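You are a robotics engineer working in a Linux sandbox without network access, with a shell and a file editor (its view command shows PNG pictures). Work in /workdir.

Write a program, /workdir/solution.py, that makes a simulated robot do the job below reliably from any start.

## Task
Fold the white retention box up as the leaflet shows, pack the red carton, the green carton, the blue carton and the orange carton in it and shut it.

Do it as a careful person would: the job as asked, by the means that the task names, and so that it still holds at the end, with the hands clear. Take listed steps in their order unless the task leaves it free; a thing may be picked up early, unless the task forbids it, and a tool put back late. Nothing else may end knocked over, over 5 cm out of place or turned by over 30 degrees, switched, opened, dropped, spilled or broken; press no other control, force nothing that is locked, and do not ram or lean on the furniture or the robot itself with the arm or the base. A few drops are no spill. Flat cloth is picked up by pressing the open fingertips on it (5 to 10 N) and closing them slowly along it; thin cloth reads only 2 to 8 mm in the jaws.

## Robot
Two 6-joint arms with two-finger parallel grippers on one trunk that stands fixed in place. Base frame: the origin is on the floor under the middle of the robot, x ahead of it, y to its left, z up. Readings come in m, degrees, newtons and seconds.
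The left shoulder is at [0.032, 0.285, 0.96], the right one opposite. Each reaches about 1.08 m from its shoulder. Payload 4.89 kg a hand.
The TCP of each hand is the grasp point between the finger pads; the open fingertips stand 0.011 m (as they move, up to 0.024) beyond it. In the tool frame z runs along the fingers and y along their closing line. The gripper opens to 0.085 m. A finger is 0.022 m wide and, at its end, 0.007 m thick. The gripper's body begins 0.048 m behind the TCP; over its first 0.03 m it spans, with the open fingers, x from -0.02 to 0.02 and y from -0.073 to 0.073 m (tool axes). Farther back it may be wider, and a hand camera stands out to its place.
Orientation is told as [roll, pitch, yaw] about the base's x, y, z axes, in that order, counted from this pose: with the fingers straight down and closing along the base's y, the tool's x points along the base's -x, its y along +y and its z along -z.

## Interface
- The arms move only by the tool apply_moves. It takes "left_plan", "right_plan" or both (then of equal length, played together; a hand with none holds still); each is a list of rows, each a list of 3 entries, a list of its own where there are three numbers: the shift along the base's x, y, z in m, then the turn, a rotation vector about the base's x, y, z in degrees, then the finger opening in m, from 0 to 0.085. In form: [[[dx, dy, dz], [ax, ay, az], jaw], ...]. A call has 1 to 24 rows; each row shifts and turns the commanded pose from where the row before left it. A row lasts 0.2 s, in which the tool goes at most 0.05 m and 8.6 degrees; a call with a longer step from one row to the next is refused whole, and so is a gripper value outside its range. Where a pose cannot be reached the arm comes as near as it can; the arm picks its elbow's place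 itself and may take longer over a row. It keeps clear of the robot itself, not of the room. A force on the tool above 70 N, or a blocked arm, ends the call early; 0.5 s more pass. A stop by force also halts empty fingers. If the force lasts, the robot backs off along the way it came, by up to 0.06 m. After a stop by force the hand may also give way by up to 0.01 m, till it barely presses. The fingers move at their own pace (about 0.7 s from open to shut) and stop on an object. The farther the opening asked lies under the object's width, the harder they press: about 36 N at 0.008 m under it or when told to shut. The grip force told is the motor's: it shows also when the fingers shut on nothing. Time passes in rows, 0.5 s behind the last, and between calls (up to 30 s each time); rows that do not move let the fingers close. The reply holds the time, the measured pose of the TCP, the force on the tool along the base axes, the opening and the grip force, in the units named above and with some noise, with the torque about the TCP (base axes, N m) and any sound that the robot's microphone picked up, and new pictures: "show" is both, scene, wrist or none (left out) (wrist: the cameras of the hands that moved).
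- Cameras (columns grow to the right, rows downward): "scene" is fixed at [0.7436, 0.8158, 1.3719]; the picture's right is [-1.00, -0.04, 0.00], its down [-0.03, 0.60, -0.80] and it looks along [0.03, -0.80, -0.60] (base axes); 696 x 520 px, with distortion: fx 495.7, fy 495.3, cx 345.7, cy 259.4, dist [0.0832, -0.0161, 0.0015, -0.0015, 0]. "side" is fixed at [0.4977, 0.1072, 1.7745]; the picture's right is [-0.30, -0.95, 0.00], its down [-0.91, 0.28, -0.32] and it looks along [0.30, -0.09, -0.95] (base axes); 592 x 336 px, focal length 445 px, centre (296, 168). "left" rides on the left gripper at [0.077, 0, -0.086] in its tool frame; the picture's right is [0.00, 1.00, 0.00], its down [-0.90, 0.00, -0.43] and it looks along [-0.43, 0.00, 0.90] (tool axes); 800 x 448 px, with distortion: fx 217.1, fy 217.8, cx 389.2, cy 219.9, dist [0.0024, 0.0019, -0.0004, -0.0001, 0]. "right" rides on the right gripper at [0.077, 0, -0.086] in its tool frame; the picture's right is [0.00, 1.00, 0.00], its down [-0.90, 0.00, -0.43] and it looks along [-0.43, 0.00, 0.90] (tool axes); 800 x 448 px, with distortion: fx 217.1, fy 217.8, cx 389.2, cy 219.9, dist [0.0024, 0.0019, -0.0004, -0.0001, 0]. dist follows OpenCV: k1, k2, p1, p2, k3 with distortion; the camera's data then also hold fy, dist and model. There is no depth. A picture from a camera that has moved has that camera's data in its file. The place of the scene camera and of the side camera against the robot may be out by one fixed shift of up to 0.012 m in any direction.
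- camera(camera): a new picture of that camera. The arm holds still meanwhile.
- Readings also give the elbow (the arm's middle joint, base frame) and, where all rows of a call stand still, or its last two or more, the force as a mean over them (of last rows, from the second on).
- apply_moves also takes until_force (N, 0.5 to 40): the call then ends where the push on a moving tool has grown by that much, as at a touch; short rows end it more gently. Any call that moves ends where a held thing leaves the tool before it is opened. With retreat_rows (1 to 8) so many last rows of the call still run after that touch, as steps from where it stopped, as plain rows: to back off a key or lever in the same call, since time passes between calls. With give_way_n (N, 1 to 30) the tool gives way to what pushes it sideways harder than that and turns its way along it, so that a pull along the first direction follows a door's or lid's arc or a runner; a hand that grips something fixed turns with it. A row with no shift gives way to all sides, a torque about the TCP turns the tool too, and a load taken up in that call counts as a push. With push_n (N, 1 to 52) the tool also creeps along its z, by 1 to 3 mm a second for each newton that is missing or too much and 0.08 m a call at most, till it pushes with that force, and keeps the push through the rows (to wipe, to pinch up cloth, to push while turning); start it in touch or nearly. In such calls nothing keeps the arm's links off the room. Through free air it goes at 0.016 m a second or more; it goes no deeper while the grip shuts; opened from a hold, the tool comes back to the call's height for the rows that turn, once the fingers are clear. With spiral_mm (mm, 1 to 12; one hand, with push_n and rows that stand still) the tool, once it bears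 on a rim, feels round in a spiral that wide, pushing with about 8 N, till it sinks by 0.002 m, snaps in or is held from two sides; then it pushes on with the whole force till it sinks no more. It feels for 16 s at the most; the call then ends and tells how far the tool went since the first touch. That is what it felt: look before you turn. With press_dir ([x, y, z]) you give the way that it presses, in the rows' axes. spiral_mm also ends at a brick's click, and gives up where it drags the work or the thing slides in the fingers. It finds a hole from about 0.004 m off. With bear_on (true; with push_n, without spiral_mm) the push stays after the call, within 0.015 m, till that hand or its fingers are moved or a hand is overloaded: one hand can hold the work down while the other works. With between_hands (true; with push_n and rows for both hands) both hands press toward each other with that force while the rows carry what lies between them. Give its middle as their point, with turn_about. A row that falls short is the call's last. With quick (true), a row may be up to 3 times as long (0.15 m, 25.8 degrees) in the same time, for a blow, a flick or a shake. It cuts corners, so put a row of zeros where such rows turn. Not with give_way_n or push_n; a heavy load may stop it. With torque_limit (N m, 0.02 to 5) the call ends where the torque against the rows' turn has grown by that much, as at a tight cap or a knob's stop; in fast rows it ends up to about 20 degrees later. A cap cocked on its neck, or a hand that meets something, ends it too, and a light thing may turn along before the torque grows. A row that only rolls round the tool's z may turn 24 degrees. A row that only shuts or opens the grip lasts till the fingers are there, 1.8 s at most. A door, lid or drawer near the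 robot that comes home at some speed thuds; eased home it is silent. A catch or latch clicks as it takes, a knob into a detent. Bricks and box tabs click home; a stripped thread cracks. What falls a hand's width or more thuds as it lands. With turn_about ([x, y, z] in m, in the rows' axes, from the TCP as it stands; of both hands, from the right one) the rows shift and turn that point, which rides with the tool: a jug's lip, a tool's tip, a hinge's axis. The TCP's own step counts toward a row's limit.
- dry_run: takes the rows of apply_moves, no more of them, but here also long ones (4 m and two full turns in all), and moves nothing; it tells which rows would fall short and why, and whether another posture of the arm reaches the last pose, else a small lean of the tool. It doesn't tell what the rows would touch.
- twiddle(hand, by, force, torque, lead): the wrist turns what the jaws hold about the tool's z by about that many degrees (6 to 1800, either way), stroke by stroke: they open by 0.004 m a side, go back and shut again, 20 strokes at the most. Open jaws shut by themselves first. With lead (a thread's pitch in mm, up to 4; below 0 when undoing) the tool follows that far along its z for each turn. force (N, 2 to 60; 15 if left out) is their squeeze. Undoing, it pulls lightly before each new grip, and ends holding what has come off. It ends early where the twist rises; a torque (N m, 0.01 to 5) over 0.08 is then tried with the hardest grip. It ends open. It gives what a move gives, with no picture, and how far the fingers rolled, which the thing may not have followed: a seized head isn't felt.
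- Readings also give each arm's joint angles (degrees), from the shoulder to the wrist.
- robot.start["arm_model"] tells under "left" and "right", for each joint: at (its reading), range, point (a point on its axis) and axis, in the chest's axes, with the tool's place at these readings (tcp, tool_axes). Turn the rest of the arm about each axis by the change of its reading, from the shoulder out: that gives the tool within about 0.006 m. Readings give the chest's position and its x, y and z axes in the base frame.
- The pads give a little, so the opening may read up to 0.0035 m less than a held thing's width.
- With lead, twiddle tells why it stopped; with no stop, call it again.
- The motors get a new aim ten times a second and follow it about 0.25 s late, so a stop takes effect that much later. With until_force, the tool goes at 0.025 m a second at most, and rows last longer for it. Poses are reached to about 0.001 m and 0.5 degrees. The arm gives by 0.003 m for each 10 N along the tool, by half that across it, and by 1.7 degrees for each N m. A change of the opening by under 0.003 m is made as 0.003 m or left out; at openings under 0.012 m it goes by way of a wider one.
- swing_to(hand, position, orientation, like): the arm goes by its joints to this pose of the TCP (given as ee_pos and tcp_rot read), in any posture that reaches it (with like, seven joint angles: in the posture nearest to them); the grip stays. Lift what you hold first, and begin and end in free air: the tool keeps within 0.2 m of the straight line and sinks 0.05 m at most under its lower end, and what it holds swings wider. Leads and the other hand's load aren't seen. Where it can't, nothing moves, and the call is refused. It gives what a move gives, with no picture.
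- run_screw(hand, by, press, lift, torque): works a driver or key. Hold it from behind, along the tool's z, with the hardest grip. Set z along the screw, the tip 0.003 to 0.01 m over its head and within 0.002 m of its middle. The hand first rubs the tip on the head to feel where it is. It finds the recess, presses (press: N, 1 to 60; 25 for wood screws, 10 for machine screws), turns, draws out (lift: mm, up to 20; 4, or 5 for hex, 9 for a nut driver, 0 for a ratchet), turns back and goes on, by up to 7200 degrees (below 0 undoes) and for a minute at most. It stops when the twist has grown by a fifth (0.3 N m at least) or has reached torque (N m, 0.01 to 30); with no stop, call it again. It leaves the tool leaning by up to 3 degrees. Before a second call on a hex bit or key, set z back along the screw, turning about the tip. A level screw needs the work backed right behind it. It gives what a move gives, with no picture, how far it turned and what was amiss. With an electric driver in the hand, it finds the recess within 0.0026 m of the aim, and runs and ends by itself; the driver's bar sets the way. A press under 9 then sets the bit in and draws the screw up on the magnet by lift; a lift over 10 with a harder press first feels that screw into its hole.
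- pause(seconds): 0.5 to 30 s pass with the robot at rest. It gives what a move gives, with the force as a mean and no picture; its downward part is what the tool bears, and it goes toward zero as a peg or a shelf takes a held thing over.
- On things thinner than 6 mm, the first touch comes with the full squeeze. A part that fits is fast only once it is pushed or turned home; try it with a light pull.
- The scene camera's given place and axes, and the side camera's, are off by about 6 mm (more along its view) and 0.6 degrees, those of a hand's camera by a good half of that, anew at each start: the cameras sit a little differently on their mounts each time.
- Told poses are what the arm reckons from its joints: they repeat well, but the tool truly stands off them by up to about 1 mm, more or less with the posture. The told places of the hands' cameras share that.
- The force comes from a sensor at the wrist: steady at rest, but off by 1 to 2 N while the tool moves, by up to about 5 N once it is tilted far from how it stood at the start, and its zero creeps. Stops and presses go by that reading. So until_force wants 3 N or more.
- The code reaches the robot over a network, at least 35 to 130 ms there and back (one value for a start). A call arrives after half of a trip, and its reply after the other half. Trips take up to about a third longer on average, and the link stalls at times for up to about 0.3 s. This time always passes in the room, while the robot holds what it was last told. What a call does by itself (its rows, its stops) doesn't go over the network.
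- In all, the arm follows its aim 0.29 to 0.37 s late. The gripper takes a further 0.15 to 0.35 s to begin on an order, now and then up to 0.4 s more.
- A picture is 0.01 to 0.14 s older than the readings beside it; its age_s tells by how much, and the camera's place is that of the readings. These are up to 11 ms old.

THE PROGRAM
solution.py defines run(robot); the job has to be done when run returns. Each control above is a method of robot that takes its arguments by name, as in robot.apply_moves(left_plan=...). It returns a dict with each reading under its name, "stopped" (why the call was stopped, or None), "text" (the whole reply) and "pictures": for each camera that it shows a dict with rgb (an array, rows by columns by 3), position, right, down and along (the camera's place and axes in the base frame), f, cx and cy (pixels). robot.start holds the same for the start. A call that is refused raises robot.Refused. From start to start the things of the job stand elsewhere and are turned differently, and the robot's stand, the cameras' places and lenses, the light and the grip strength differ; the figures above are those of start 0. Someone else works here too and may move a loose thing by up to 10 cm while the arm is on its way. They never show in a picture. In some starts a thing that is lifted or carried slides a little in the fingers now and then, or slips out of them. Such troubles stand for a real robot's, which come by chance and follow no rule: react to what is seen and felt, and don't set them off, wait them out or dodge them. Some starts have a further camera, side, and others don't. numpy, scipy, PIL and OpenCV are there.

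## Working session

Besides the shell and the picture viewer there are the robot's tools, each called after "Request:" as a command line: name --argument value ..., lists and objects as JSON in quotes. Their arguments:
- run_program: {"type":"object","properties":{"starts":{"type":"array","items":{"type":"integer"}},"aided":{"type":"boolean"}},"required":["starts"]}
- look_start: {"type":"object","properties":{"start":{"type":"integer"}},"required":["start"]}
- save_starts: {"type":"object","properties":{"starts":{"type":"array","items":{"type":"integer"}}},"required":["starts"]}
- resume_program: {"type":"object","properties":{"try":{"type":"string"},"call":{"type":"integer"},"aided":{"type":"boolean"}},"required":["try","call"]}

Start 0 reads:
time_s: 0.0
left_ee_pos: [0.5293, 0.1849, 1.0523]
left_tcp_rot: [0.0, 0.0, 0.0]
left_contact_force: [0.0, 0.0, 0.0]
left_ft_torque: [0.0, 0.0, 0.0]
left_width: 0.0853
left_finger_force: 0.1
left_joint angles: [11.8, 3.5, 0.0, 99.8, 103.3, 90.0, 11.8]
left_elbow: [0.0841, 0.408, 1.384]
right_ee_pos: [0.5302, -0.182, 1.0192]
right_tcp_rot: [0.0, -0.1, 0.0]
right_contact_force: [0.0, 0.0, 0.0]
right_ft_torque: [0.0, 0.0, 0.0]
right_width: 0.0853
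right_finger_force: 0.0
right_joint angles: [12.1, 5.0, 0.0, 103.2, 108.3, 90.0, 12.1]
right_elbow: [0.095, -0.405, 1.383]
chest position: [0.0, -0.0, 0.96]
chest axes: [[1.0, 0.0, 0.0], [0.0, 1.0, 0.0], [0.0, 0.0, 1.0]]
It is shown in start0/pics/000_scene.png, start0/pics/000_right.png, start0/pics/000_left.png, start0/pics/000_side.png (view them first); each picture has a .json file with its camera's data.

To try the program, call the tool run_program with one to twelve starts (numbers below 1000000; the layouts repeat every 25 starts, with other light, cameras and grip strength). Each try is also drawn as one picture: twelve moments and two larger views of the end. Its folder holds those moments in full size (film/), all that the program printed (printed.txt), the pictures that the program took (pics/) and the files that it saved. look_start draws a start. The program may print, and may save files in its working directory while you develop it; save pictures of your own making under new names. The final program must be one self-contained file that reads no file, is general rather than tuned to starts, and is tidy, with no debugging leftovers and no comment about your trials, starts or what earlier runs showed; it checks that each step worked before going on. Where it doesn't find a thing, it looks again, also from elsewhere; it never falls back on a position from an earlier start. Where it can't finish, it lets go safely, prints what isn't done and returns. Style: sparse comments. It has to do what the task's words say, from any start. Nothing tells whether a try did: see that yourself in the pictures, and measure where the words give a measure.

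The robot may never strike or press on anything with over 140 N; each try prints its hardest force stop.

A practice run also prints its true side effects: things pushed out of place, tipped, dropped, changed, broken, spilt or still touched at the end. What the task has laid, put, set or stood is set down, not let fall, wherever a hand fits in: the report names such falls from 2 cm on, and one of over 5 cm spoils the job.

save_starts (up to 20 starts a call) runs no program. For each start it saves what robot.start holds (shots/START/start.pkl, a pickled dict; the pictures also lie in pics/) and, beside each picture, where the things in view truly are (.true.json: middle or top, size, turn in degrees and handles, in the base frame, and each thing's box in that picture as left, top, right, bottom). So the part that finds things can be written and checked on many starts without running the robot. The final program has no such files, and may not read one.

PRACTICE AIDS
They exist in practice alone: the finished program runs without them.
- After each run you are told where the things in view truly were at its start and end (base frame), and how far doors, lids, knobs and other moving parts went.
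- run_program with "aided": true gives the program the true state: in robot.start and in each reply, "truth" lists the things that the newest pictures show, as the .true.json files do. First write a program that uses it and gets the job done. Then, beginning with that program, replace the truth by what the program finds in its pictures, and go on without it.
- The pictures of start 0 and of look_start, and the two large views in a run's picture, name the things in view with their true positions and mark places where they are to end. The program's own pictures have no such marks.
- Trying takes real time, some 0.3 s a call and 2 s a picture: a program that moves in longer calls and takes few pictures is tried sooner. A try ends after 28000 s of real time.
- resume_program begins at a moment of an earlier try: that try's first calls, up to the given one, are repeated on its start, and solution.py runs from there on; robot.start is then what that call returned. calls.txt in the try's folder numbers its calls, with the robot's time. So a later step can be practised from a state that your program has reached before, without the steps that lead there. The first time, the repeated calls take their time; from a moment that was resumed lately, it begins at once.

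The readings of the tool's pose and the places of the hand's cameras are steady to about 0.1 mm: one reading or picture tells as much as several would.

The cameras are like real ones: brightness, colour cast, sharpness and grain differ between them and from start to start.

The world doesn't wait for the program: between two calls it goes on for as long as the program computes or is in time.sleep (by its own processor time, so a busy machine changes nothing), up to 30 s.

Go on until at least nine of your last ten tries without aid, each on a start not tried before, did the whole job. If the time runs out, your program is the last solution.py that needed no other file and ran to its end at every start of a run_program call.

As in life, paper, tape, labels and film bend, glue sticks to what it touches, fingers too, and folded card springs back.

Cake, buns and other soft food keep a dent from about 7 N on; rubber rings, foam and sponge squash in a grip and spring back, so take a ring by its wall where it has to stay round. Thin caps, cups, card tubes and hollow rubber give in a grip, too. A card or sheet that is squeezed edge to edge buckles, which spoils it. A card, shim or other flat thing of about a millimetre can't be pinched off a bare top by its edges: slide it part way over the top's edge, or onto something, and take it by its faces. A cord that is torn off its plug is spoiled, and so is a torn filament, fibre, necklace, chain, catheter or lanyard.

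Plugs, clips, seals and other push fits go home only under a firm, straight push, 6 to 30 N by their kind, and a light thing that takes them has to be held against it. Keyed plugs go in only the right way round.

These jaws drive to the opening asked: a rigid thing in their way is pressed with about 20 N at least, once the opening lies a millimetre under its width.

```bash
cd /workdir; ls -laR . | head -60; for f in start0/pics/*.json; do echo $f; cat $f; echo; done; nproc; free -g; python3 -V
```

```text
.:
total 16
drwxr-xr-x  4 agent agent 4096 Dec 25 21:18 .
drwxr-xr-x 22 root  root  4096 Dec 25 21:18 ..
drwxr-xr-x  2 agent agent 4096 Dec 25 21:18 pics
drwxr-xr-x  3 agent agent 4096 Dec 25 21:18 start0

./pics:
total 8
drwxr-xr-x 2 agent agent 4096 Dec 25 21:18 .
drwxr-xr-x 4 agent agent 4096 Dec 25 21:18 ..

./start0:
total 12
drwxr-xr-x 3 agent agent 4096 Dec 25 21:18 .
drwxr-xr-x 4 agent agent 4096 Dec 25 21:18 ..
drwxr-xr-x 2 agent agent 4096 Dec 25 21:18 pics

./start0/pics:
total 1644
drwxr-xr-x 2 agent agent   4096 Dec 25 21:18 .
drwxr-xr-x 3 agent agent   4096 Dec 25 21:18 ..
-rw-r--r-- 1 agent agent    271 Jan  1  1970 000_left.json
-rw-r--r-- 1 agent agent 467985 Jan  1  1970 000_left.png
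-rw-r--r-- 1 agent agent    276 Jan  1  1970 000_right.json
-rw-r--r-- 1 agent agent 438195 Jan  1  1970 000_right.png
-rw-r--r-- 1 agent agent    277 Jan  1  1970 000_scene.json
-rw-r--r-- 1 agent agent 464848 Jan  1  1970 000_scene.png
-rw-r--r-- 1 agent agent    198 Jan  1  1970 000_side.json
-rw-r--r-- 1 agent agent 279104 Jan  1  1970 000_side.png
start0/pics/000_left.json
{"position": [0.4513, 0.1847, 1.1387], "right": [0.0002, 1.0, 0.001], "down": [0.903, -0.0006, 0.4295], "along": [0.4295, 0.0009, -0.903], "f": 217.1, "cx": 389.2, "cy": 219.9, "fy": 217.8, "dist": [0.0024, 0.0019, -0.0004, -0.0001, 0], "model": "radial", "age_s": 0.034}
start0/pics/000_right.json
{"position": [0.4534, -0.1813, 1.1051], "right": [-0.0003, 1.0, 0.0016], "down": [0.9023, -0.0004, 0.4311], "along": [0.4311, 0.0016, -0.9023], "f": 217.1, "cx": 389.2, "cy": 219.9, "fy": 217.8, "dist": [0.0024, 0.0019, -0.0004, -0.0001, 0], "model": "radial", "age_s": 0.025}
start0/pics/000_scene.json
{"position": [0.7436, 0.8158, 1.3719], "right": [-0.9991, -0.0432, 0.0], "down": [-0.0259, 0.5996, -0.7999], "along": [0.0345, -0.7992, -0.6001], "f": 495.7, "cx": 345.7, "cy": 259.4, "fy": 495.3, "dist": [0.0832, -0.0161, 0.0015, -0.0015, 0], "model": "radial", "age_s": 0.07}
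start0/pics/000_side.json
{"position": [0.4977, 0.1072, 1.7745], "right": [-0.298, -0.9546, 0.0], "down": [-0.9054, 0.2826, -0.3169], "along": [0.3025, -0.0944, -0.9485], "f": 445.0, "cx": 296.0, "cy": 168.0, "age_s": 0.084}
2
               total        used        free      shared  buff/cache   available
Mem:               3           0           3           0           0           3
Swap:              0           0           0
Python 3.13.15
```

View /workdir/start0/pics/000_scene.png

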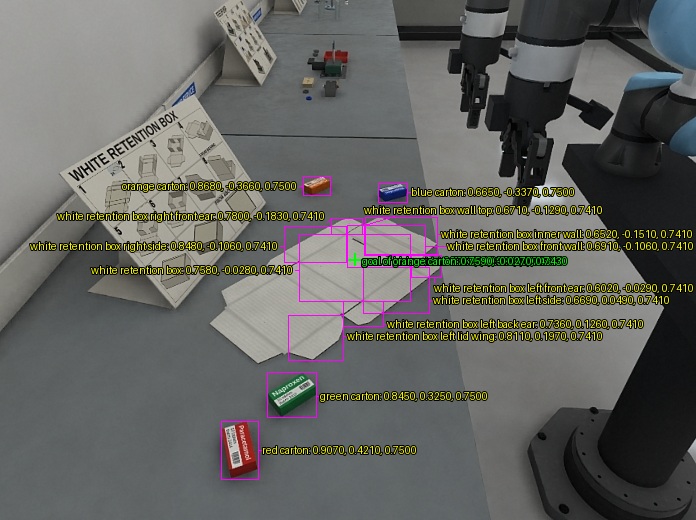

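View /workdir/start0/pics/000_right.png

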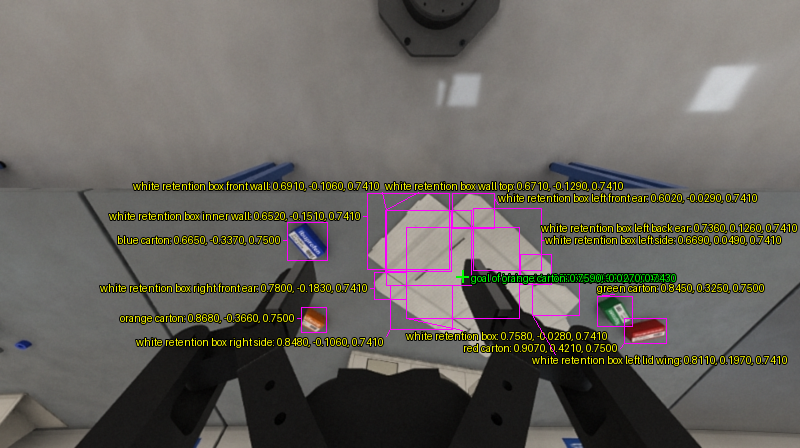

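View /workdir/start0/pics/000_left.png

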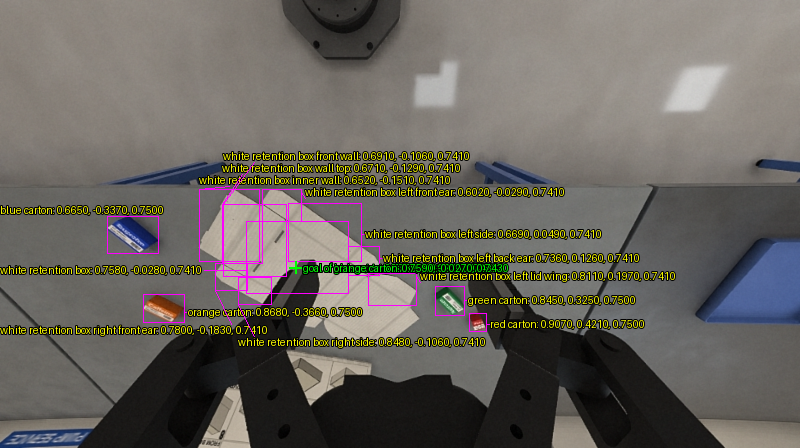

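View /workdir/start0/pics/000_side.png

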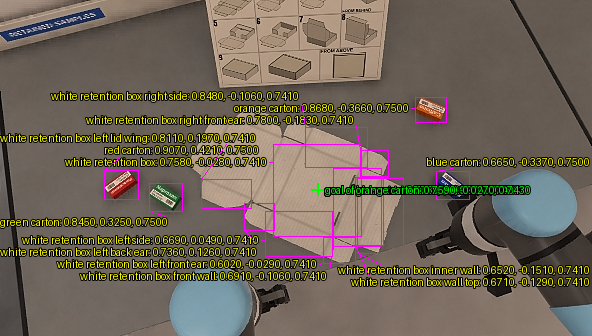

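Request:
save_starts --starts '[0,1,2,3,4,5,6,7,8,9,10,11,12,13,14,15,16,17,18,19]'

```text
shots/0: start.pkl, pics/000_scene.true.json, pics/000_right.true.json, pics/000_left.true.json, pics/000_side.true.json
shots/1: start.pkl, pics/000_scene.true.json, pics/000_right.true.json, pics/000_left.true.json, pics/000_side.true.json
shots/2: start.pkl, pics/000_scene.true.json, pics/000_right.true.json, pics/000_left.true.json, pics/000_side.true.json
shots/3: start.pkl, pics/000_scene.true.json, pics/000_right.true.json, pics/000_left.true.json, pics/000_side.true.json
shots/4: start.pkl, pics/000_scene.true.json, pics/000_right.true.json, pics/000_left.true.json, pics/000_side.true.json
shots/5: start.pkl, pics/000_scene.true.json, pics/000_right.true.json, pics/000_left.true.json, pics/000_side.true.json
shots/6: start.pkl, pics/000_scene.true.json, pics/000_right.true.json, pics/000_left.true.json, pics/000_side.true.json
shots/7: start.pkl, pics/000_scene.true.json, pics/000_right.true.json, pics/000_left.true.json, pics/000_side.true.json
shots/8: start.pkl, pics/000_scene.true.json, pics/000_right.true.json, pics/000_left.true.json, pics/000_side.true.json
shots/9: start.pkl, pics/000_scene.true.json, pics/000_right.true.json, pics/000_left.true.json, pics/000_side.true.json
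shots/10: start.pkl, pics/000_scene.true.json, pics/000_right.true.json, pics/000_left.true.json, pics/000_side.true.json
shots/11: start.pkl, pics/000_scene.true.json, pics/000_right.true.json, pics/000_left.true.json, pics/000_side.true.json
shots/12: start.pkl, pics/000_scene.true.json, pics/000_right.true.json, pics/000_left.true.json, pics/000_side.true.json
shots/13: start.pkl, pics/000_scene.true.json, pics/000_right.true.json, pics/000_left.true.json, pics/000_side.true.json
shots/14: start.pkl, pics/000_scene.true.json, pics/000_right.true.json, pics/000_left.true.json, pics/000_side.true.json
shots/15: start.pkl, pics/000_scene.true.json, pics/000_right.true.json, pics/000_left.true.json, pics/000_side.true.json
shots/16: start.pkl, pics/000_scene.true.json, pics/000_right.true.json, pics/000_left.true.json, pics/000_side.true.json
shots/17: start.pkl, pics/000_scene.true.json, pics/000_right.true.json, pics/000_left.true.json, pics/000_side.true.json
shots/18: start.pkl, pics/000_scene.true.json, pics/000_right.true.json, pics/000_left.true.json, pics/000_side.true.json
shots/19: start.pkl, pics/000_scene.true.json, pics/000_right.true.json, pics/000_left.true.json, pics/000_side.true.json
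```

Request:
save_starts --starts '[20,21,22,23,24]'

```text
shots/20: start.pkl, pics/000_scene.true.json, pics/000_right.true.json, pics/000_left.true.json, pics/000_side.true.json
shots/21: start.pkl, pics/000_scene.true.json, pics/000_right.true.json, pics/000_left.true.json, pics/000_side.true.json
shots/22: start.pkl, pics/000_scene.true.json, pics/000_right.true.json, pics/000_left.true.json, pics/000_side.true.json
shots/23: start.pkl, pics/000_scene.true.json, pics/000_right.true.json, pics/000_left.true.json, pics/000_side.true.json
shots/24: start.pkl, pics/000_scene.true.json, pics/000_right.true.json, pics/000_left.true.json, pics/000_side.true.json
```

```bash
cd /workdir; ls -la shots/0 shots/0/pics; cat shots/0/pics/000_scene.true.json; echo; cat shots/0/pics/000_side.true.json | head -c 1500; python3 -c "
import pickle,pprint
d=pickle.load(open('shots/0/start.pkl','rb'))
for k,v in d.items():
    if k=='pictures':
        for c,p in v.items(): print(c,{a:(b if a!='rgb' else b.shape) for a,b in p.items()})
    else: print(k,repr(v))
"; pip list 2>/dev/null
```

```text
shots/0:
total 3764
drwxr-xr-x  3 agent agent    4096 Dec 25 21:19 .
drwxr-xr-x 27 agent agent    4096 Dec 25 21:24 ..
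drwxr-xr-x  2 agent agent    4096 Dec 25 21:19 pics
-rw-r--r--  1 agent agent 3838214 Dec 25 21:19 start.pkl

shots/0/pics:
total 1604
drwxr-xr-x 2 agent agent   4096 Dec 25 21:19 .
drwxr-xr-x 3 agent agent   4096 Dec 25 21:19 ..
-rw-r--r-- 1 agent agent    271 Jan  1  1970 000_left.json
-rw-r--r-- 1 agent agent 458015 Jan  1  1970 000_left.png
-rw-r--r-- 1 agent agent   3210 Jan  1  1970 000_left.true.json
-rw-r--r-- 1 agent agent    276 Jan  1  1970 000_right.json
-rw-r--r-- 1 agent agent 427777 Jan  1  1970 000_right.png
-rw-r--r-- 1 agent agent   3210 Jan  1  1970 000_right.true.json
-rw-r--r-- 1 agent agent    277 Jan  1  1970 000_scene.json
-rw-r--r-- 1 agent agent 446609 Jan  1  1970 000_scene.png
-rw-r--r-- 1 agent agent   3210 Jan  1  1970 000_scene.true.json
-rw-r--r-- 1 agent agent    198 Jan  1  1970 000_side.json
-rw-r--r-- 1 agent agent 258267 Jan  1  1970 000_side.png
-rw-r--r-- 1 agent agent   3209 Jan  1  1970 000_side.true.json
{"time_s": 0.0, "things": [{"name": "white retention box", "centre": [0.758, -0.028, 0.741], "size": [0.183, 0.153, 0.003], "yaw": -41.0, "tilt": 0, "foot_top_z": [0.74, 0.743], "box": [299, 234, 410, 301]}, {"name": "red carton", "centre": [0.907, 0.421, 0.75], "size": [0.066, 0.036, 0.021], "yaw": 113.0, "tilt": 0, "foot_top_z": [0.74, 0.761], "box": [221, 421, 258, 479]}, {"name": "white retention box inside", "top": [0.759, -0.027, 0.743], "size": [0.156, 0.116], "yaw": -41.0}, {"name": "green carton", "centre": [0.845, 0.325, 0.75], "size": [0.066, 0.036, 0.021], "yaw": -139.0, "tilt": 0, "foot_top_z": [0.74, 0.761], "box": [267, 372, 316, 417]}, {"name": "blue carton", "centre": [0.665, -0.337, 0.75], "size": [0.066, 0.036, 0.021], "yaw": 31.0, "tilt": 0, "foot_top_z": [0.74, 0.761], "box": [378, 183, 407, 202]}, {"name": "orange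 carton", "centre": [0.868, -0.366, 0.75], "size": [0.066, 0.036, 0.021], "yaw": 47.0, "tilt": 0, "foot_top_z": [0.74, 0.761], "box": [303, 176, 330, 195]}, {"name": "white retention box inner wall", "centre": [0.652, -0.151, 0.741], "handles": [[0.64, -0.165, 0.741]], "moves": "turns", "axis": [-0.76, 0.65, 0.0], "pivot": [0.669, -0.131, 0.741], "now": -0.0, "shut_open": [90.0, 0.0], "box": [365, 217, 437, 254]}, {"name": "white retention box wall top", "centre": [0.671, -0.129, 0.741], "moves": "turns", "axis": [-0.76, 0.65, 0.0], "pivot": [0.673, -0.126, 0.741], "now": -0.0, "shut_open": [90.0, 0.0], "box": [364, 225, 425, 255]}, {"name": "white retention box left front ear", "centre": [0.602, -0.029, 0.741], "handles": [[0.595, -0.053, 0.741]], "moves": "turns", "axis": [-0.76, 0.65, 0.0], "pivot": [0.62, -0.006, 0.741], "now": -0.0, "shut_open": [90.0, 0.0], "box": [411, 255, 441, 277]}, {"name": "white retention box front wall", "centre": [0.691, -0.106, 0.741], "moves": "turns", "axis": [-0.76, 0.65, 0.0], "pivot": [0.708, -0.086, 0.741], "now": -0.0, "shut_open": [90.0, 0.0], "box": [347, 225, 425, 267]}, {"name": "white retention box left side", "centre": [0.669, 0.049, 0.741], "moves": "turns", "axis": [0.65, 0.76, 0.0], "pivot": [0.689, 0.032, 0.741], "now": -0.0, "shut_open": [90.0, 0.0], "box": [363, 267, 429, 313]}, {"name": "white retention box right front ear", "centre": [0.78, -0.183, 0.741], "handles": [[0.762, -0.197, 0.741]], "moves": "turns", "axis": [-0.76, 0.65, 0.0], "pivot": [0.8, -0.161, 0.741], "now": -0.0, "shut_open": [90.0, 0.0], "box": [331, 218, 362, 234]}, {"name": "white retention box left back ear", "centre": [0.736, 0.126, 0.741], "handles": [[0.759, 0.137, 0.741]], "moves": "turns", "axis": [0.76, -0.65, 0.0], "pivot": [0.716, 0.105,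 0.741], "now": 0.0, "shut_open": [90.0, 0.0], "box": [343, 301, 383, 326]}, {"name": "white retention box left lid wing", "centre": [0.811, 0.197, 0.741], "handles": [[0.806, 0.217, 0.741]], "moves": "turns", "axis": [0.65, 0.76, 0.0], "pivot": [0.824, 0.181, 0.741], "now": 0.0, "shut_open": [90.0, 0.0], "box": [288, 315, 343, 360]}, {"name": "white retention box right side", "centre": [0.848, -0.106, 0.741], "moves": "turns", "axis": [-0.65, -0.76, 0.0], "pivot": [0.827, -0.088, 0.741], "now": -0.0, "shut_open": [90.0, 0.0], "box": [284, 226, 346, 262]}]}
{"time_s": 0.0, "things": [{"name": "white retention box", "centre": [0.758, -0.028, 0.741], "size": [0.183, 0.153, 0.003], "yaw": -41.0, "tilt": 0, "foot_top_z": [0.74, 0.743], "box": [273, 144, 361, 236]}, {"name": "red carton", "centre": [0.907, 0.421, 0.75], "size": [0.066, 0.036, 0.021], "yaw": 113.0, "tilt": 0, "foot_top_z": [0.74, 0.761], "box": [104, 170, 138, 199]}, {"name": "white retention box inside", "top": [0.759, -0.027, 0.743], "size": [0.156, 0.116], "yaw": -41.0}, {"name": "green carton", "centre": [0.845, 0.325, 0.75], "size": [0.066, 0.036, 0.021], "yaw": -139.0, "tilt": 0, "foot_top_z": [0.74, 0.761], "box": [149, 183, 182, 211]}, {"name": "blue carton", "centre": [0.665, -0.337, 0.75], "size": [0.066, 0.036, 0.021], "yaw": 31.0, "tilt": 0, "foot_top_z": [0.74, 0.761], "box": [436, 171, 469, 199]}, {"name": "orange carton", "centre": [0.868, -0.366, 0.75], "size": [0.066, 0.036, 0.021], "yaw": 47.0, "tilt": 0, "foot_top_z": [0.74, 0.761], "box": [415, 97, 446, 122]}, {"name": "white retention box inner wall", "centre": [0.652, -0.151, 0.741], "handles": [[0.64, -0.165, 0.741]], "moves": "turns", "axis": [-0.76, 0.65, 0.0], "pivot": [0.669, -0.131, 0.741], "now": -0.0, "shut_open": [90.0, 0.0], "box":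 [357, 178, 403, 253]}, {"name": "white retention box wall top", "centre": [0.671, -0.129, 0.741], "moves": "turns", "axis": [-0.76, 0.65, 0.0], "pivot": [0.673, -0.126, 0.741], "now": -0.0, "shut_open": [90.0, 0.0], "box": [355, 177, 383, 245]}, {"name": "whistopped None
text 'time_s: 0.0\nleft_ee_pos: [0.5293, 0.1849, 1.0523]\nleft_tcp_rot: [0.0, 0.0, 0.0]\nleft_contact_force: [0.0, 0.0, 0.0]\nleft_ft_torque: [0.0, 0.0, 0.0]\nleft_width: 0.0853\nleft_finger_force: 0.1\nleft_joint angles: [11.8, 3.5, 0.0, 99.8, 103.3, 90.0, 11.8]\nleft_elbow: [0.0841, 0.408, 1.384]\nright_ee_pos: [0.5302, -0.182, 1.0192]\nright_tcp_rot: [0.0, -0.1, 0.0]\nright_contact_force: [0.0, 0.0, 0.0]\nright_ft_torque: [0.0, 0.0, 0.0]\nright_width: 0.0853\nright_finger_force: 0.0\nright_joint angles: [12.1, 5.0, 0.0, 103.2, 108.3, 90.0, 12.1]\nright_elbow: [0.095, -0.405, 1.383]\nchest position: [0.0, -0.0, 0.96]\nchest axes: [[1.0, 0.0, 0.0], [0.0, 1.0, 0.0], [0.0, 0.0, 1.0]]'
time_s 0.0
left_ee_pos [0.5293, 0.1849, 1.0523]
left_tcp_rot [0.0, 0.0, 0.0]
left_contact_force [0.0, 0.0, 0.0]
left_ft_torque [0.0, 0.0, 0.0]
left_width 0.0853
left_finger_force 0.1
left_joint angles [11.8, 3.5, 0.0, 99.8, 103.3, 90.0, 11.8]
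left_elbow [0.0841, 0.408, 1.384]
right_ee_pos [0.5302, -0.182, 1.0192]
right_tcp_rot [0.0, -0.1, 0.0]
right_contact_force [0.0, 0.0, 0.0]
right_ft_torque [0.0, 0.0, 0.0]
right_width 0.0853
right_finger_force 0.0
right_joint angles [12.1, 5.0, 0.0, 103.2, 108.3, 90.0, 12.1]
right_elbow [0.095, -0.405, 1.383]
chest position [0.0, -0.0, 0.96]
chest axes [[1.0, 0.0, 0.0], [0.0, 1.0, 0.0], [0.0, 0.0, 1.0]]
scene {'position': array([0.7436, 0.8158, 1.3719]), 'right': array([-0.9991, -0.0432,  0.    ]), 'down': array([-0.0259,  0.5996, -0.7999]), 'along': array([ 0.0345, -0.7992, -0.6001]), 'f': 495.7, 'cx': 345.7, 'cy': 259.4, 'fy': 495.3, 'dist': array([ 0.0832, -0.0161,  0.0015, -0.0015,  0.    ]), 'model': 'radial', 'age_s': 0.07, 'rgb': (520, 696, 3)}
right {'position': array([ 0.4534, -0.1813,  1.1051]), 'right': array([-3.0e-04,  1.0e+00,  1.6e-03]), 'down': array([ 9.023e-01, -4.000e-04,  4.311e-01]), 'along': array([ 0.4311,  0.0016, -0.9023]), 'f': 217.1, 'cx': 389.2, 'cy': 219.9, 'fy': 217.8, 'dist': array([ 0.0024,  0.0019, -0.0004, -0.0001,  0.    ]), 'model': 'radial', 'age_s': 0.025, 'rgb': (448, 800, 3)}
left {'position': array([0.4513, 0.1847, 1.1387]), 'right': array([2.e-04, 1.e+00, 1.e-03]), 'down': array([ 9.030e-01, -6.000e-04,  4.295e-01]), 'along': array([ 4.295e-01,  9.000e-04, -9.030e-01]), 'f': 217.1, 'cx': 389.2, 'cy': 219.9, 'fy': 217.8, 'dist': array([ 0.0024,  0.0019, -0.0004, -0.0001,  0.    ]), 'model': 'radial', 'age_s': 0.034, 'rgb': (448, 800, 3)}
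side {'position': array([0.4977, 0.1072, 1.7745]), 'right': array([-0.298 , -0.9546,  0.    ]), 'down': array([-0.9054,  0.2826, -0.3169]), 'along': array([ 0.3025, -0.0944, -0.9485]), 'f': 445.0, 'cx': 296.0, 'cy': 168.0, 'age_s': 0.084, 'rgb': (336, 592, 3)}
arm_model {'left': {'at': [11.82, 3.48, 0.0, 99.77, 103.27, 89.99, 11.8], 'range': [[-170.0, 170.0], [-95.0, 112.0], [0.0, 0.0], [2.0, 164.0], [-66.0, 273.0], [-170.0, 170.0], [-175.0, 175.0]], 'point': [[0.06, 0.42, 0.0], [0.0317, 0.2849, 0.0], [0.0317, 0.2849, 0.0], [0.0839, 0.4079, 0.4242], [0.4573, 0.3297, 0.3343], [0.4313, 0.2054, 0.3343], [0.5292, 0.1849, 0.2344]], 'axis': [[0.0, 0.0, -1.0], [0.2049, 0.9788, 0.0], [0.0, 0.0, 0.0], [0.2049, 0.9788, 0.0], [-0.2049, -0.9788, 0.0], [0.9788, -0.2049, 0.0002], [-0.0001, 0.0003, 1.0]], 'slides': [False, False, False, False, False, False, False], 'tcp': [0.5292, 0.1848, 0.0923], 'tool_axes': [[-1.0, 0.0005, -0.0001], [0.0005, 1.0, -0.0003], [0.0001, -0.0003, -1.0]]}, 'right': {'at': [12.13, 5.02, 0.0, 103.16, 108.26, 90.01, 12.13], 'range': [[-170.0, 170.0], [-95.0, 112.0], [0.0, 0.0], [2.0, 164.0], [-66.0, 273.0], [-170.0, 170.0], [-175.0, 175.0]], 'point': [[0.06, -0.42, 0.0], [0.031, -0.2851, 0.0], [0.031, -0.2851, 0.0], [0.0949, -0.4053, 0.4234], [0.459, -0.3271, 0.3011], [0.4324, -0.2029, 0.3011], [0.5303, -0.1819, 0.2012]], 'axis': [[0.0, 0.0, 1.0], [-0.2101, 0.9777, 0.0], [0.0, 0.0, 0.0], [-0.2101, 0.9777, 0.0], [0.2101, -0.9777, 0.0], [-0.9777, -0.2101, -0.0013], [0.0013, 0.0001, -1.0]], 'slides': [False, False, False, False, False, False, False], 'tcp': [0.5304, -0.1819, 0.0591], 'tool_axes': [[-1.0, 0.0, -0.0013], [0.0, 1.0, 0.0001], [0.0013, 0.0001, -1.0]]}}
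```

```bash
cd /workdir; python3 -c "
import numpy, scipy, cv2, PIL; print(numpy.__version__, scipy.__version__, cv2.__version__, PIL.__version__)
try:
    import matplotlib; print('mpl')
except Exception as e: print(e)
try:
    import mujoco; print('mj')
except Exception as e: print(e)
"; which gcc g++ cc; python3 - <<'E'
import json,pickle,glob
for s in range(25):
    d=pickle.load(open(f'shots/{s}/start.pkl','rb'))
    th={}
    for f in glob.glob(f'shots/{s}/pics/*.true.json'):
        for t in json.load(open(f))['things']: th[t['name']]=t
    b=th['white retention box']
    print(s,b['centre'],b['size'],b['yaw'],th['white retention box inside']['size'],list(d['pictures']), len(th))
    print('     ',[(n[0],t['centre'][:2],t['size'],t['yaw']) for n,t in th.items() if 'carton' in n])
    print('     ',d['left_ee_pos'],d['right_ee_pos'],d['chest position'],d['pictures']['scene']['position'],d['pictures']['scene']['rgb'].shape,d['pictures']['left']['rgb'].shape,d['pictures']['left']['f'])
E
```

```text
2.3.5 1.16.1 4.12.0 12.3.0
No module named 'matplotlib'
mj
0 [0.758, -0.028, 0.741] [0.183, 0.153, 0.003] -41.0 [0.156, 0.116] ['scene', 'right', 'left', 'side'] 15
      [('r', [0.907, 0.421], [0.066, 0.036, 0.021], 113.0), ('g', [0.845, 0.325], [0.066, 0.036, 0.021], -139.0), ('b', [0.665, -0.337], [0.066, 0.036, 0.021], 31.0), ('o', [0.868, -0.366], [0.066, 0.036, 0.021], 47.0)]
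      [0.5293, 0.1849, 1.0523] [0.5302, -0.182, 1.0192] [0.0, -0.0, 0.96] [0.7436 0.8158 1.3719] (520, 696, 3) (448, 800, 3) 217.1
1 [0.748, 0.036, 0.741] [0.183, 0.153, 0.003] -179.0 [0.156, 0.116] ['scene', 'right', 'left', 'side'] 16
      [('r', [0.835, 0.367], [0.066, 0.036, 0.021], -20.0), ('g', [0.966, 0.386], [0.066, 0.036, 0.021], 15.0), ('b', [0.95, -0.333], [0.066, 0.036, 0.021], 113.0), ('o', [0.751, -0.348], [0.066, 0.036, 0.021], 129.0)]
      [0.5956, 0.346, 0.9923] [0.6473, -0.2957, 1.0006] [-0.0001, 0.0001, 0.9598] [0.8403 0.6772 1.525 ] (520, 696, 3) (448, 800, 3) 217.1
2 [0.802, 0.011, 0.741] [0.183, 0.153, 0.003] 155.0 [0.156, 0.116] ['scene', 'right', 'left', 'side'] 15
      [('r', [0.787, 0.286], [0.066, 0.036, 0.021], -64.0), ('g', [0.97, 0.219], [0.066, 0.036, 0.021], 123.0), ('b', [0.756, -0.394], [0.066, 0.036, 0.021], -132.0), ('o', [0.901, -0.422], [0.066, 0.036, 0.021], -64.0)]
      [0.526, 0.1934, 1.0824] [0.6134, -0.3675, 0.9761] [0.0003, -0.0001, 0.96] [ 0.7966 -0.8402  1.3317] (520, 696, 3) (448, 800, 3) 217.1
3 [0.774, -0.023, 0.741] [0.183, 0.153, 0.003] -154.0 [0.156, 0.116] ['scene', 'right', 'left', 'side'] 16
      [('r', [0.792, 0.31], [0.066, 0.036, 0.021], 28.0), ('g', [0.83, 0.218], [0.066, 0.036, 0.021], -120.0), ('b', [1.043, -0.315], [0.066, 0.036, 0.021], 175.0), ('o', [0.688, -0.361], [0.066, 0.036, 0.021], 10.0)]
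      [0.5163, 0.2181, 1.0663] [0.6283, -0.3754, 1.0079] [0.0001, 0.0, 0.96] [0.4143 0.584  1.523 ] (520, 696, 3) (448, 800, 3) 217.1
4 [0.729, 0.03, 0.741] [0.183, 0.153, 0.003] -172.0 [0.156, 0.116] ['scene', 'right', 'left', 'side'] 16
      [('r', [0.975, 0.24], [0.066, 0.036, 0.021], 160.0), ('g', [0.748, 0.317], [0.066, 0.036, 0.021], -100.0), ('b', [0.694, -0.369], [0.066, 0.036, 0.021], 105.0), ('o', [0.86, -0.318], [0.066, 0.036, 0.021], -110.0)]
      [0.5275, 0.1901, 1.0276] [0.533, -0.1739, 1.0639] [0.0002, -0.0002, 0.96] [ 0.5648 -0.7438  1.8651] (520, 696, 3) (448, 800, 3) 217.1
5 [0.828, -0.082, 0.741] [0.183, 0.153, 0.003] 151.0 [0.156, 0.116] ['scene', 'right', 'left', 'side'] 16
      [('r', [0.96, 0.348], [0.066, 0.036, 0.021], 167.0), ('g', [0.746, 0.346], [0.066, 0.036, 0.021], -151.0), ('b', [0.678, -0.54], [0.066, 0.036, 0.021], -175.0), ('o', [0.88, -0.463], [0.066, 0.036, 0.021], 72.0)]
      [0.5459, 0.1265, 0.9978] [0.6556, -0.3357, 1.0186] [-0.0001, -0.0001, 0.9601] [ 0.6883 -0.7462  1.6258] (520, 696, 3) (448, 800, 3) 217.1
6 [0.796, 0.03, 0.741] [0.183, 0.153, 0.003] -159.0 [0.156, 0.116] ['scene', 'right', 'left', 'side'] 16
      [('r', [0.676, 0.266], [0.066, 0.036, 0.021], -36.0), ('g', [0.737, 0.39], [0.066, 0.036, 0.021], -2.0), ('b', [0.642, -0.224], [0.066, 0.036, 0.021], -94.0), ('o', [0.723, -0.426], [0.066, 0.036, 0.021], -131.0)]
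      [0.5683, 0.2754, 1.0262] [0.674, -0.3026, 1.0453] [-0.0001, 0.0001, 0.96] [ 0.6524 -0.5741  1.7072] (520, 696, 3) (448, 800, 3) 217.1
7 [0.802, 0.025, 0.741] [0.183, 0.153, 0.003] 174.0 [0.156, 0.116] ['scene', 'right', 'left', 'side'] 15
      [('r', [0.804, 0.282], [0.066, 0.036, 0.021], 3.0), ('g', [0.726, 0.403], [0.066, 0.036, 0.021], 96.0), ('b', [0.762, -0.427], [0.066, 0.036, 0.021], -171.0), ('o', [0.66, -0.356], [0.066, 0.036, 0.021], 69.0)]
      [0.6191, 0.3068, 1.0558] [0.5615, -0.2801, 1.0825] [0.0001, -0.0003, 0.96] [ 0.4191 -0.944   1.7283] (520, 696, 3) (448, 800, 3) 217.1
8 [0.825, -0.09, 0.741] [0.183, 0.153, 0.003] 38.0 [0.156, 0.116] ['scene', 'right', 'left', 'side'] 16
      [('r', [0.819, 0.244], [0.066, 0.036, 0.021], 157.0), ('g', [0.952, 0.235], [0.066, 0.036, 0.021], -61.0), ('b', [0.695, -0.262], [0.066, 0.036, 0.021], -41.0), ('o', [0.928, -0.357], [0.066, 0.036, 0.021], 129.0)]
      [0.5231, 0.2018, 0.9952] [0.6609, -0.2694, 1.08] [-0.0001, -0.0, 0.96] [ 0.6489 -0.7784  1.3695] (520, 696, 3) (448, 800, 3) 217.1
9 [0.752, 0.078, 0.741] [0.183, 0.153, 0.003] 173.0 [0.156, 0.116] ['scene', 'right', 'left', 'side'] 15
      [('r', [0.88, 0.389], [0.066, 0.036, 0.021], -5.0), ('g', [0.903, 0.316], [0.066, 0.036, 0.021], 140.0), ('b', [0.72, -0.308], [0.066, 0.036, 0.021], 102.0), ('o', [0.732, -0.452], [0.066, 0.036, 0.021], 162.0)]
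      [0.53, 0.2867, 1.0715] [0.5104, -0.2311, 1.0759] [-0.0001, -0.0, 0.96] [ 0.6678 -0.7539  1.5577] (520, 696, 3) (448, 800, 3) 217.1
10 [0.787, -0.1, 0.741] [0.183, 0.153, 0.003] 146.0 [0.156, 0.116] ['scene', 'right', 'left', 'side'] 15
      [('r', [0.708, 0.243], [0.066, 0.036, 0.021], 148.0), ('g', [0.854, 0.179], [0.066, 0.036, 0.021], 33.0), ('b', [0.921, -0.28], [0.066, 0.036, 0.021], 101.0), ('o', [0.824, -0.391], [0.066, 0.036, 0.021], -72.0)]
      [0.5378, 0.158, 1.0359] [0.5025, -0.3261, 1.0028] [0.0002, -0.0001, 0.9599] [ 0.5112 -0.7685  1.3865] (520, 696, 3) (448, 800, 3) 217.1
11 [0.826, -0.098, 0.741] [0.183, 0.153, 0.003] -6.0 [0.156, 0.116] ['scene', 'right', 'left', 'side'] 12
      [('r', [0.73, 0.273], [0.066, 0.036, 0.021], 166.0), ('g', [0.7, 0.391], [0.066, 0.036, 0.021], -141.0), ('b', [0.803, -0.425], [0.066, 0.036, 0.021], 152.0), ('o', [0.927, -0.462], [0.066, 0.036, 0.021], -142.0)]
      [0.5365, 0.1628, 0.9898] [0.3663, -0.6439, 1.0069] [0.0001, 0.0002, 0.9599] [ 0.5034 -0.8036  1.7283] (520, 696, 3) (448, 800, 3) 217.1
12 [0.76, -0.068, 0.741] [0.183, 0.153, 0.003] 4.0 [0.156, 0.116] ['scene', 'right', 'left', 'side'] 16
      [('r', [0.657, 0.297], [0.066, 0.036, 0.021], 54.0), ('g', [0.85, 0.307], [0.066, 0.036, 0.021], -45.0), ('b', [0.777, -0.441], [0.066, 0.036, 0.021], -138.0), ('o', [0.693, -0.361], [0.066, 0.036, 0.021], -8.0)]
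      [0.616, 0.2486, 1.0417] [0.6768, -0.2998, 1.0779] [-0.0002, -0.0001, 0.96] [0.6672 0.5311 1.5751] (520, 696, 3) (448, 800, 3) 217.1
13 [0.807, 0.002, 0.741] [0.183, 0.153, 0.003] 160.0 [0.156, 0.116] ['scene', 'right', 'left', 'side'] 16
      [('r', [0.755, 0.339], [0.066, 0.036, 0.021], -115.0), ('g', [0.98, 0.249], [0.066, 0.036, 0.021], 52.0), ('b', [0.759, -0.378], [0.066, 0.036, 0.021], 99.0), ('o', [0.895, -0.313], [0.066, 0.036, 0.021], -117.0)]
      [0.6877, 0.3397, 0.983] [0.6703, -0.322, 1.0551] [-0.0002, -0.0001, 0.96] [0.6943 0.4949 1.6006] (520, 696, 3) (448, 800, 3) 217.1
14 [0.844, -0.039, 0.741] [0.183, 0.153, 0.003] 176.0 [0.156, 0.116] ['scene', 'right', 'left', 'side'] 16
      [('r', [0.931, 0.404], [0.066, 0.036, 0.021], 92.0), ('g', [0.866, 0.337], [0.066, 0.036, 0.021], 72.0), ('b', [0.675, -0.151], [0.066, 0.036, 0.021], -73.0), ('o', [0.938, -0.42], [0.066, 0.036, 0.021], -122.0)]
      [0.5844, 0.2164, 1.0615] [0.6037, -0.2849, 1.022] [-0.0001, -0.0, 0.9599] [ 0.1905 -1.0778  2.0471] (520, 696, 3) (448, 800, 3) 217.1
15 [0.735, 0.136, 0.741] [0.183, 0.153, 0.003] -170.0 [0.156, 0.116] ['scene', 'right', 'left', 'side'] 16
      [('r', [0.67, 0.388], [0.066, 0.036, 0.021], 114.0), ('g', [0.927, 0.411], [0.066, 0.036, 0.021], 28.0), ('b', [0.711, -0.298], [0.066, 0.036, 0.021], -34.0), ('o', [0.845, -0.27], [0.066, 0.036, 0.021], 136.0)]
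      [0.5802, 0.3227, 1.0573] [0.6753, -0.2022, 0.9879] [-0.0, 0.0, 0.9599] [0.8804 0.8275 1.3871] (520, 696, 3) (448, 800, 3) 217.1
16 [0.731, 0.002, 0.741] [0.183, 0.153, 0.003] -170.0 [0.156, 0.116] ['scene', 'right', 'left', 'side'] 16
      [('r', [0.896, 0.138], [0.066, 0.036, 0.021], -54.0), ('g', [0.73, 0.429], [0.066, 0.036, 0.021], -176.0), ('b', [0.844, -0.366], [0.066, 0.036, 0.021], -177.0), ('o', [0.976, -0.302], [0.066, 0.036, 0.021], 3.0)]
      [0.5971, 0.3013, 1.0504] [0.5876, -0.3136, 1.0131] [0.0001, 0.0, 0.9598] [0.645  0.6479 1.6527] (520, 696, 3) (448, 800, 3) 217.1
17 [0.806, 0.006, 0.741] [0.183, 0.153, 0.003] 164.0 [0.156, 0.116] ['scene', 'right', 'left', 'side'] 16
      [('r', [0.678, 0.245], [0.066, 0.036, 0.021], -42.0), ('g', [1.016, 0.319], [0.066, 0.036, 0.021], -51.0), ('b', [0.863, -0.433], [0.066, 0.036, 0.021], 22.0), ('o', [0.996, -0.393], [0.066, 0.036, 0.021], -172.0)]
      [0.5574, 0.2572, 0.981] [0.632, -0.2614, 1.0445] [0.0, -0.0001, 0.9598] [0.4745 0.433  1.7018] (520, 696, 3) (448, 800, 3) 217.1
18 [0.815, -0.072, 0.741] [0.183, 0.153, 0.003] 30.0 [0.156, 0.116] ['scene', 'right', 'left', 'side'] 16
      [('r', [0.798, 0.304], [0.066, 0.036, 0.021], -117.0), ('g', [0.897, 0.225], [0.066, 0.036, 0.021], -25.0), ('b', [0.76, -0.31], [0.066, 0.036, 0.021], -16.0), ('o', [0.902, -0.359], [0.066, 0.036, 0.021], -137.0)]
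      [0.528, 0.1894, 1.0773] [0.6108, -0.2813, 0.9727] [-0.0001, -0.0002, 0.9599] [0.7173 0.8674 1.706 ] (520, 696, 3) (448, 800, 3) 217.1
19 [0.749, -0.095, 0.741] [0.183, 0.153, 0.003] -2.0 [0.156, 0.116] ['scene', 'right', 'left', 'side'] 16
      [('r', [0.802, 0.389], [0.066, 0.036, 0.021], -116.0), ('g', [0.833, 0.281], [0.066, 0.036, 0.021], 128.0), ('b', [0.67, -0.389], [0.066, 0.036, 0.021], -167.0), ('o', [0.922, -0.333], [0.066, 0.036, 0.021], 96.0)]
      [0.5441, 0.1354, 1.0376] [0.5619, -0.303, 1.0255] [0.0001, -0.0001, 0.9599] [0.5295 0.5654 1.5809] (520, 696, 3) (448, 800, 3) 217.1
20 [0.829, -0.016, 0.741] [0.183, 0.153, 0.003] 174.0 [0.156, 0.116] ['scene', 'right', 'left', 'side'] 16
      [('r', [0.919, 0.239], [0.066, 0.036, 0.021], -1.0), ('g', [0.819, 0.257], [0.066, 0.036, 0.021], 126.0), ('b', [0.933, -0.418], [0.066, 0.036, 0.021], -15.0), ('o', [1.027, -0.302], [0.066, 0.036, 0.021], 112.0)]
      [0.6196, 0.238, 0.9857] [0.6735, -0.2974, 1.0716] [0.0, 0.0001, 0.9602] [ 0.7186 -1.0082  1.6435] (520, 696, 3) (448, 800, 3) 217.1
21 [0.812, -0.219, 0.741] [0.183, 0.153, 0.003] -13.0 [0.156, 0.116] ['scene', 'right', 'left', 'side'] 16
      [('r', [0.888, 0.305], [0.066, 0.036, 0.021], -96.0), ('g', [0.815, 0.225], [0.066, 0.036, 0.021], 32.0), ('b', [0.786, -0.508], [0.066, 0.036, 0.021], 29.0), ('o', [1.06, -0.404], [0.066, 0.036, 0.021], -94.0)]
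      [0.6411, 0.0872, 0.9765] [0.5594, -0.3773, 1.0295] [0.0, -0.0, 0.96] [0.7882 0.4489 1.6391] (520, 696, 3) (448, 800, 3) 217.1
22 [0.767, 0.015, 0.741] [0.183, 0.153, 0.003] 159.0 [0.156, 0.116] ['scene', 'right', 'left', 'side'] 16
      [('r', [0.704, 0.274], [0.066, 0.036, 0.021], -48.0), ('g', [0.767, 0.363], [0.066, 0.036, 0.021], 39.0), ('b', [0.686, -0.396], [0.066, 0.036, 0.021], 115.0), ('o', [0.85, -0.292], [0.066, 0.036, 0.021], -92.0)]
      [0.6661, 0.2402, 0.9973] [0.6945, -0.2706, 0.977] [-0.0001, -0.0001, 0.9601] [0.8747 0.7971 1.4614] (520, 696, 3) (448, 800, 3) 217.1
23 [0.831, -0.015, 0.741] [0.183, 0.153, 0.003] 19.0 [0.156, 0.116] ['scene', 'right', 'left', 'side'] 16
      [('r', [1.009, 0.275], [0.066, 0.036, 0.021], -173.0), ('g', [0.864, 0.406], [0.066, 0.036, 0.021], -7.0), ('b', [0.719, -0.257], [0.066, 0.036, 0.021], 83.0), ('o', [0.851, -0.299], [0.066, 0.036, 0.021], -72.0)]
      [0.7196, 0.3565, 0.9982] [0.685, -0.2275, 1.0003] [-0.0, 0.0001, 0.9602] [ 0.3963 -0.929   1.5071] (520, 696, 3) (448, 800, 3) 217.1
24 [0.756, -0.029, 0.741] [0.183, 0.153, 0.003] 154.0 [0.156, 0.116] ['scene', 'right', 'left', 'side'] 16
      [('r', [1.026, 0.198], [0.066, 0.036, 0.021], 9.0), ('g', [0.883, 0.258], [0.066, 0.036, 0.021], 79.0), ('b', [0.702, -0.39], [0.066, 0.036, 0.021], -117.0), ('o', [1.102, -0.3], [0.066, 0.036, 0.021], 147.0)]
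      [0.5312, 0.1788, 0.9727] [0.5585, -0.2105, 1.0663] [-0.0003, -0.0001, 0.96] [0.5936 0.3946 1.6192] (520, 696, 3) (448, 800, 3) 217.1which: no gcc in (/usr/local/sbin:/usr/local/bin:/usr/sbin:/usr/bin:/sbin:/bin)
which: no g++ in (/usr/local/sbin:/usr/local/bin:/usr/sbin:/usr/bin:/sbin:/bin)
which: no cc in (/usr/local/sbin:/usr/local/bin:/usr/sbin:/usr/bin:/sbin:/bin)
```

```bash
cd /workdir; mkdir -p tmp; python3 - <<'E'
from PIL import Image
a=Image.open('shots/0/pics/000_scene.png').crop((40,80,470,420)).resize((1290,1020),Image.LANCZOS); a.save('tmp/a.png')
a=Image.open('shots/0/pics/000_side.png').crop((150,0,450,290)).resize((1050,1015),Image.LANCZOS); a.save('tmp/b.png')
E
```

```text
(no output)
```

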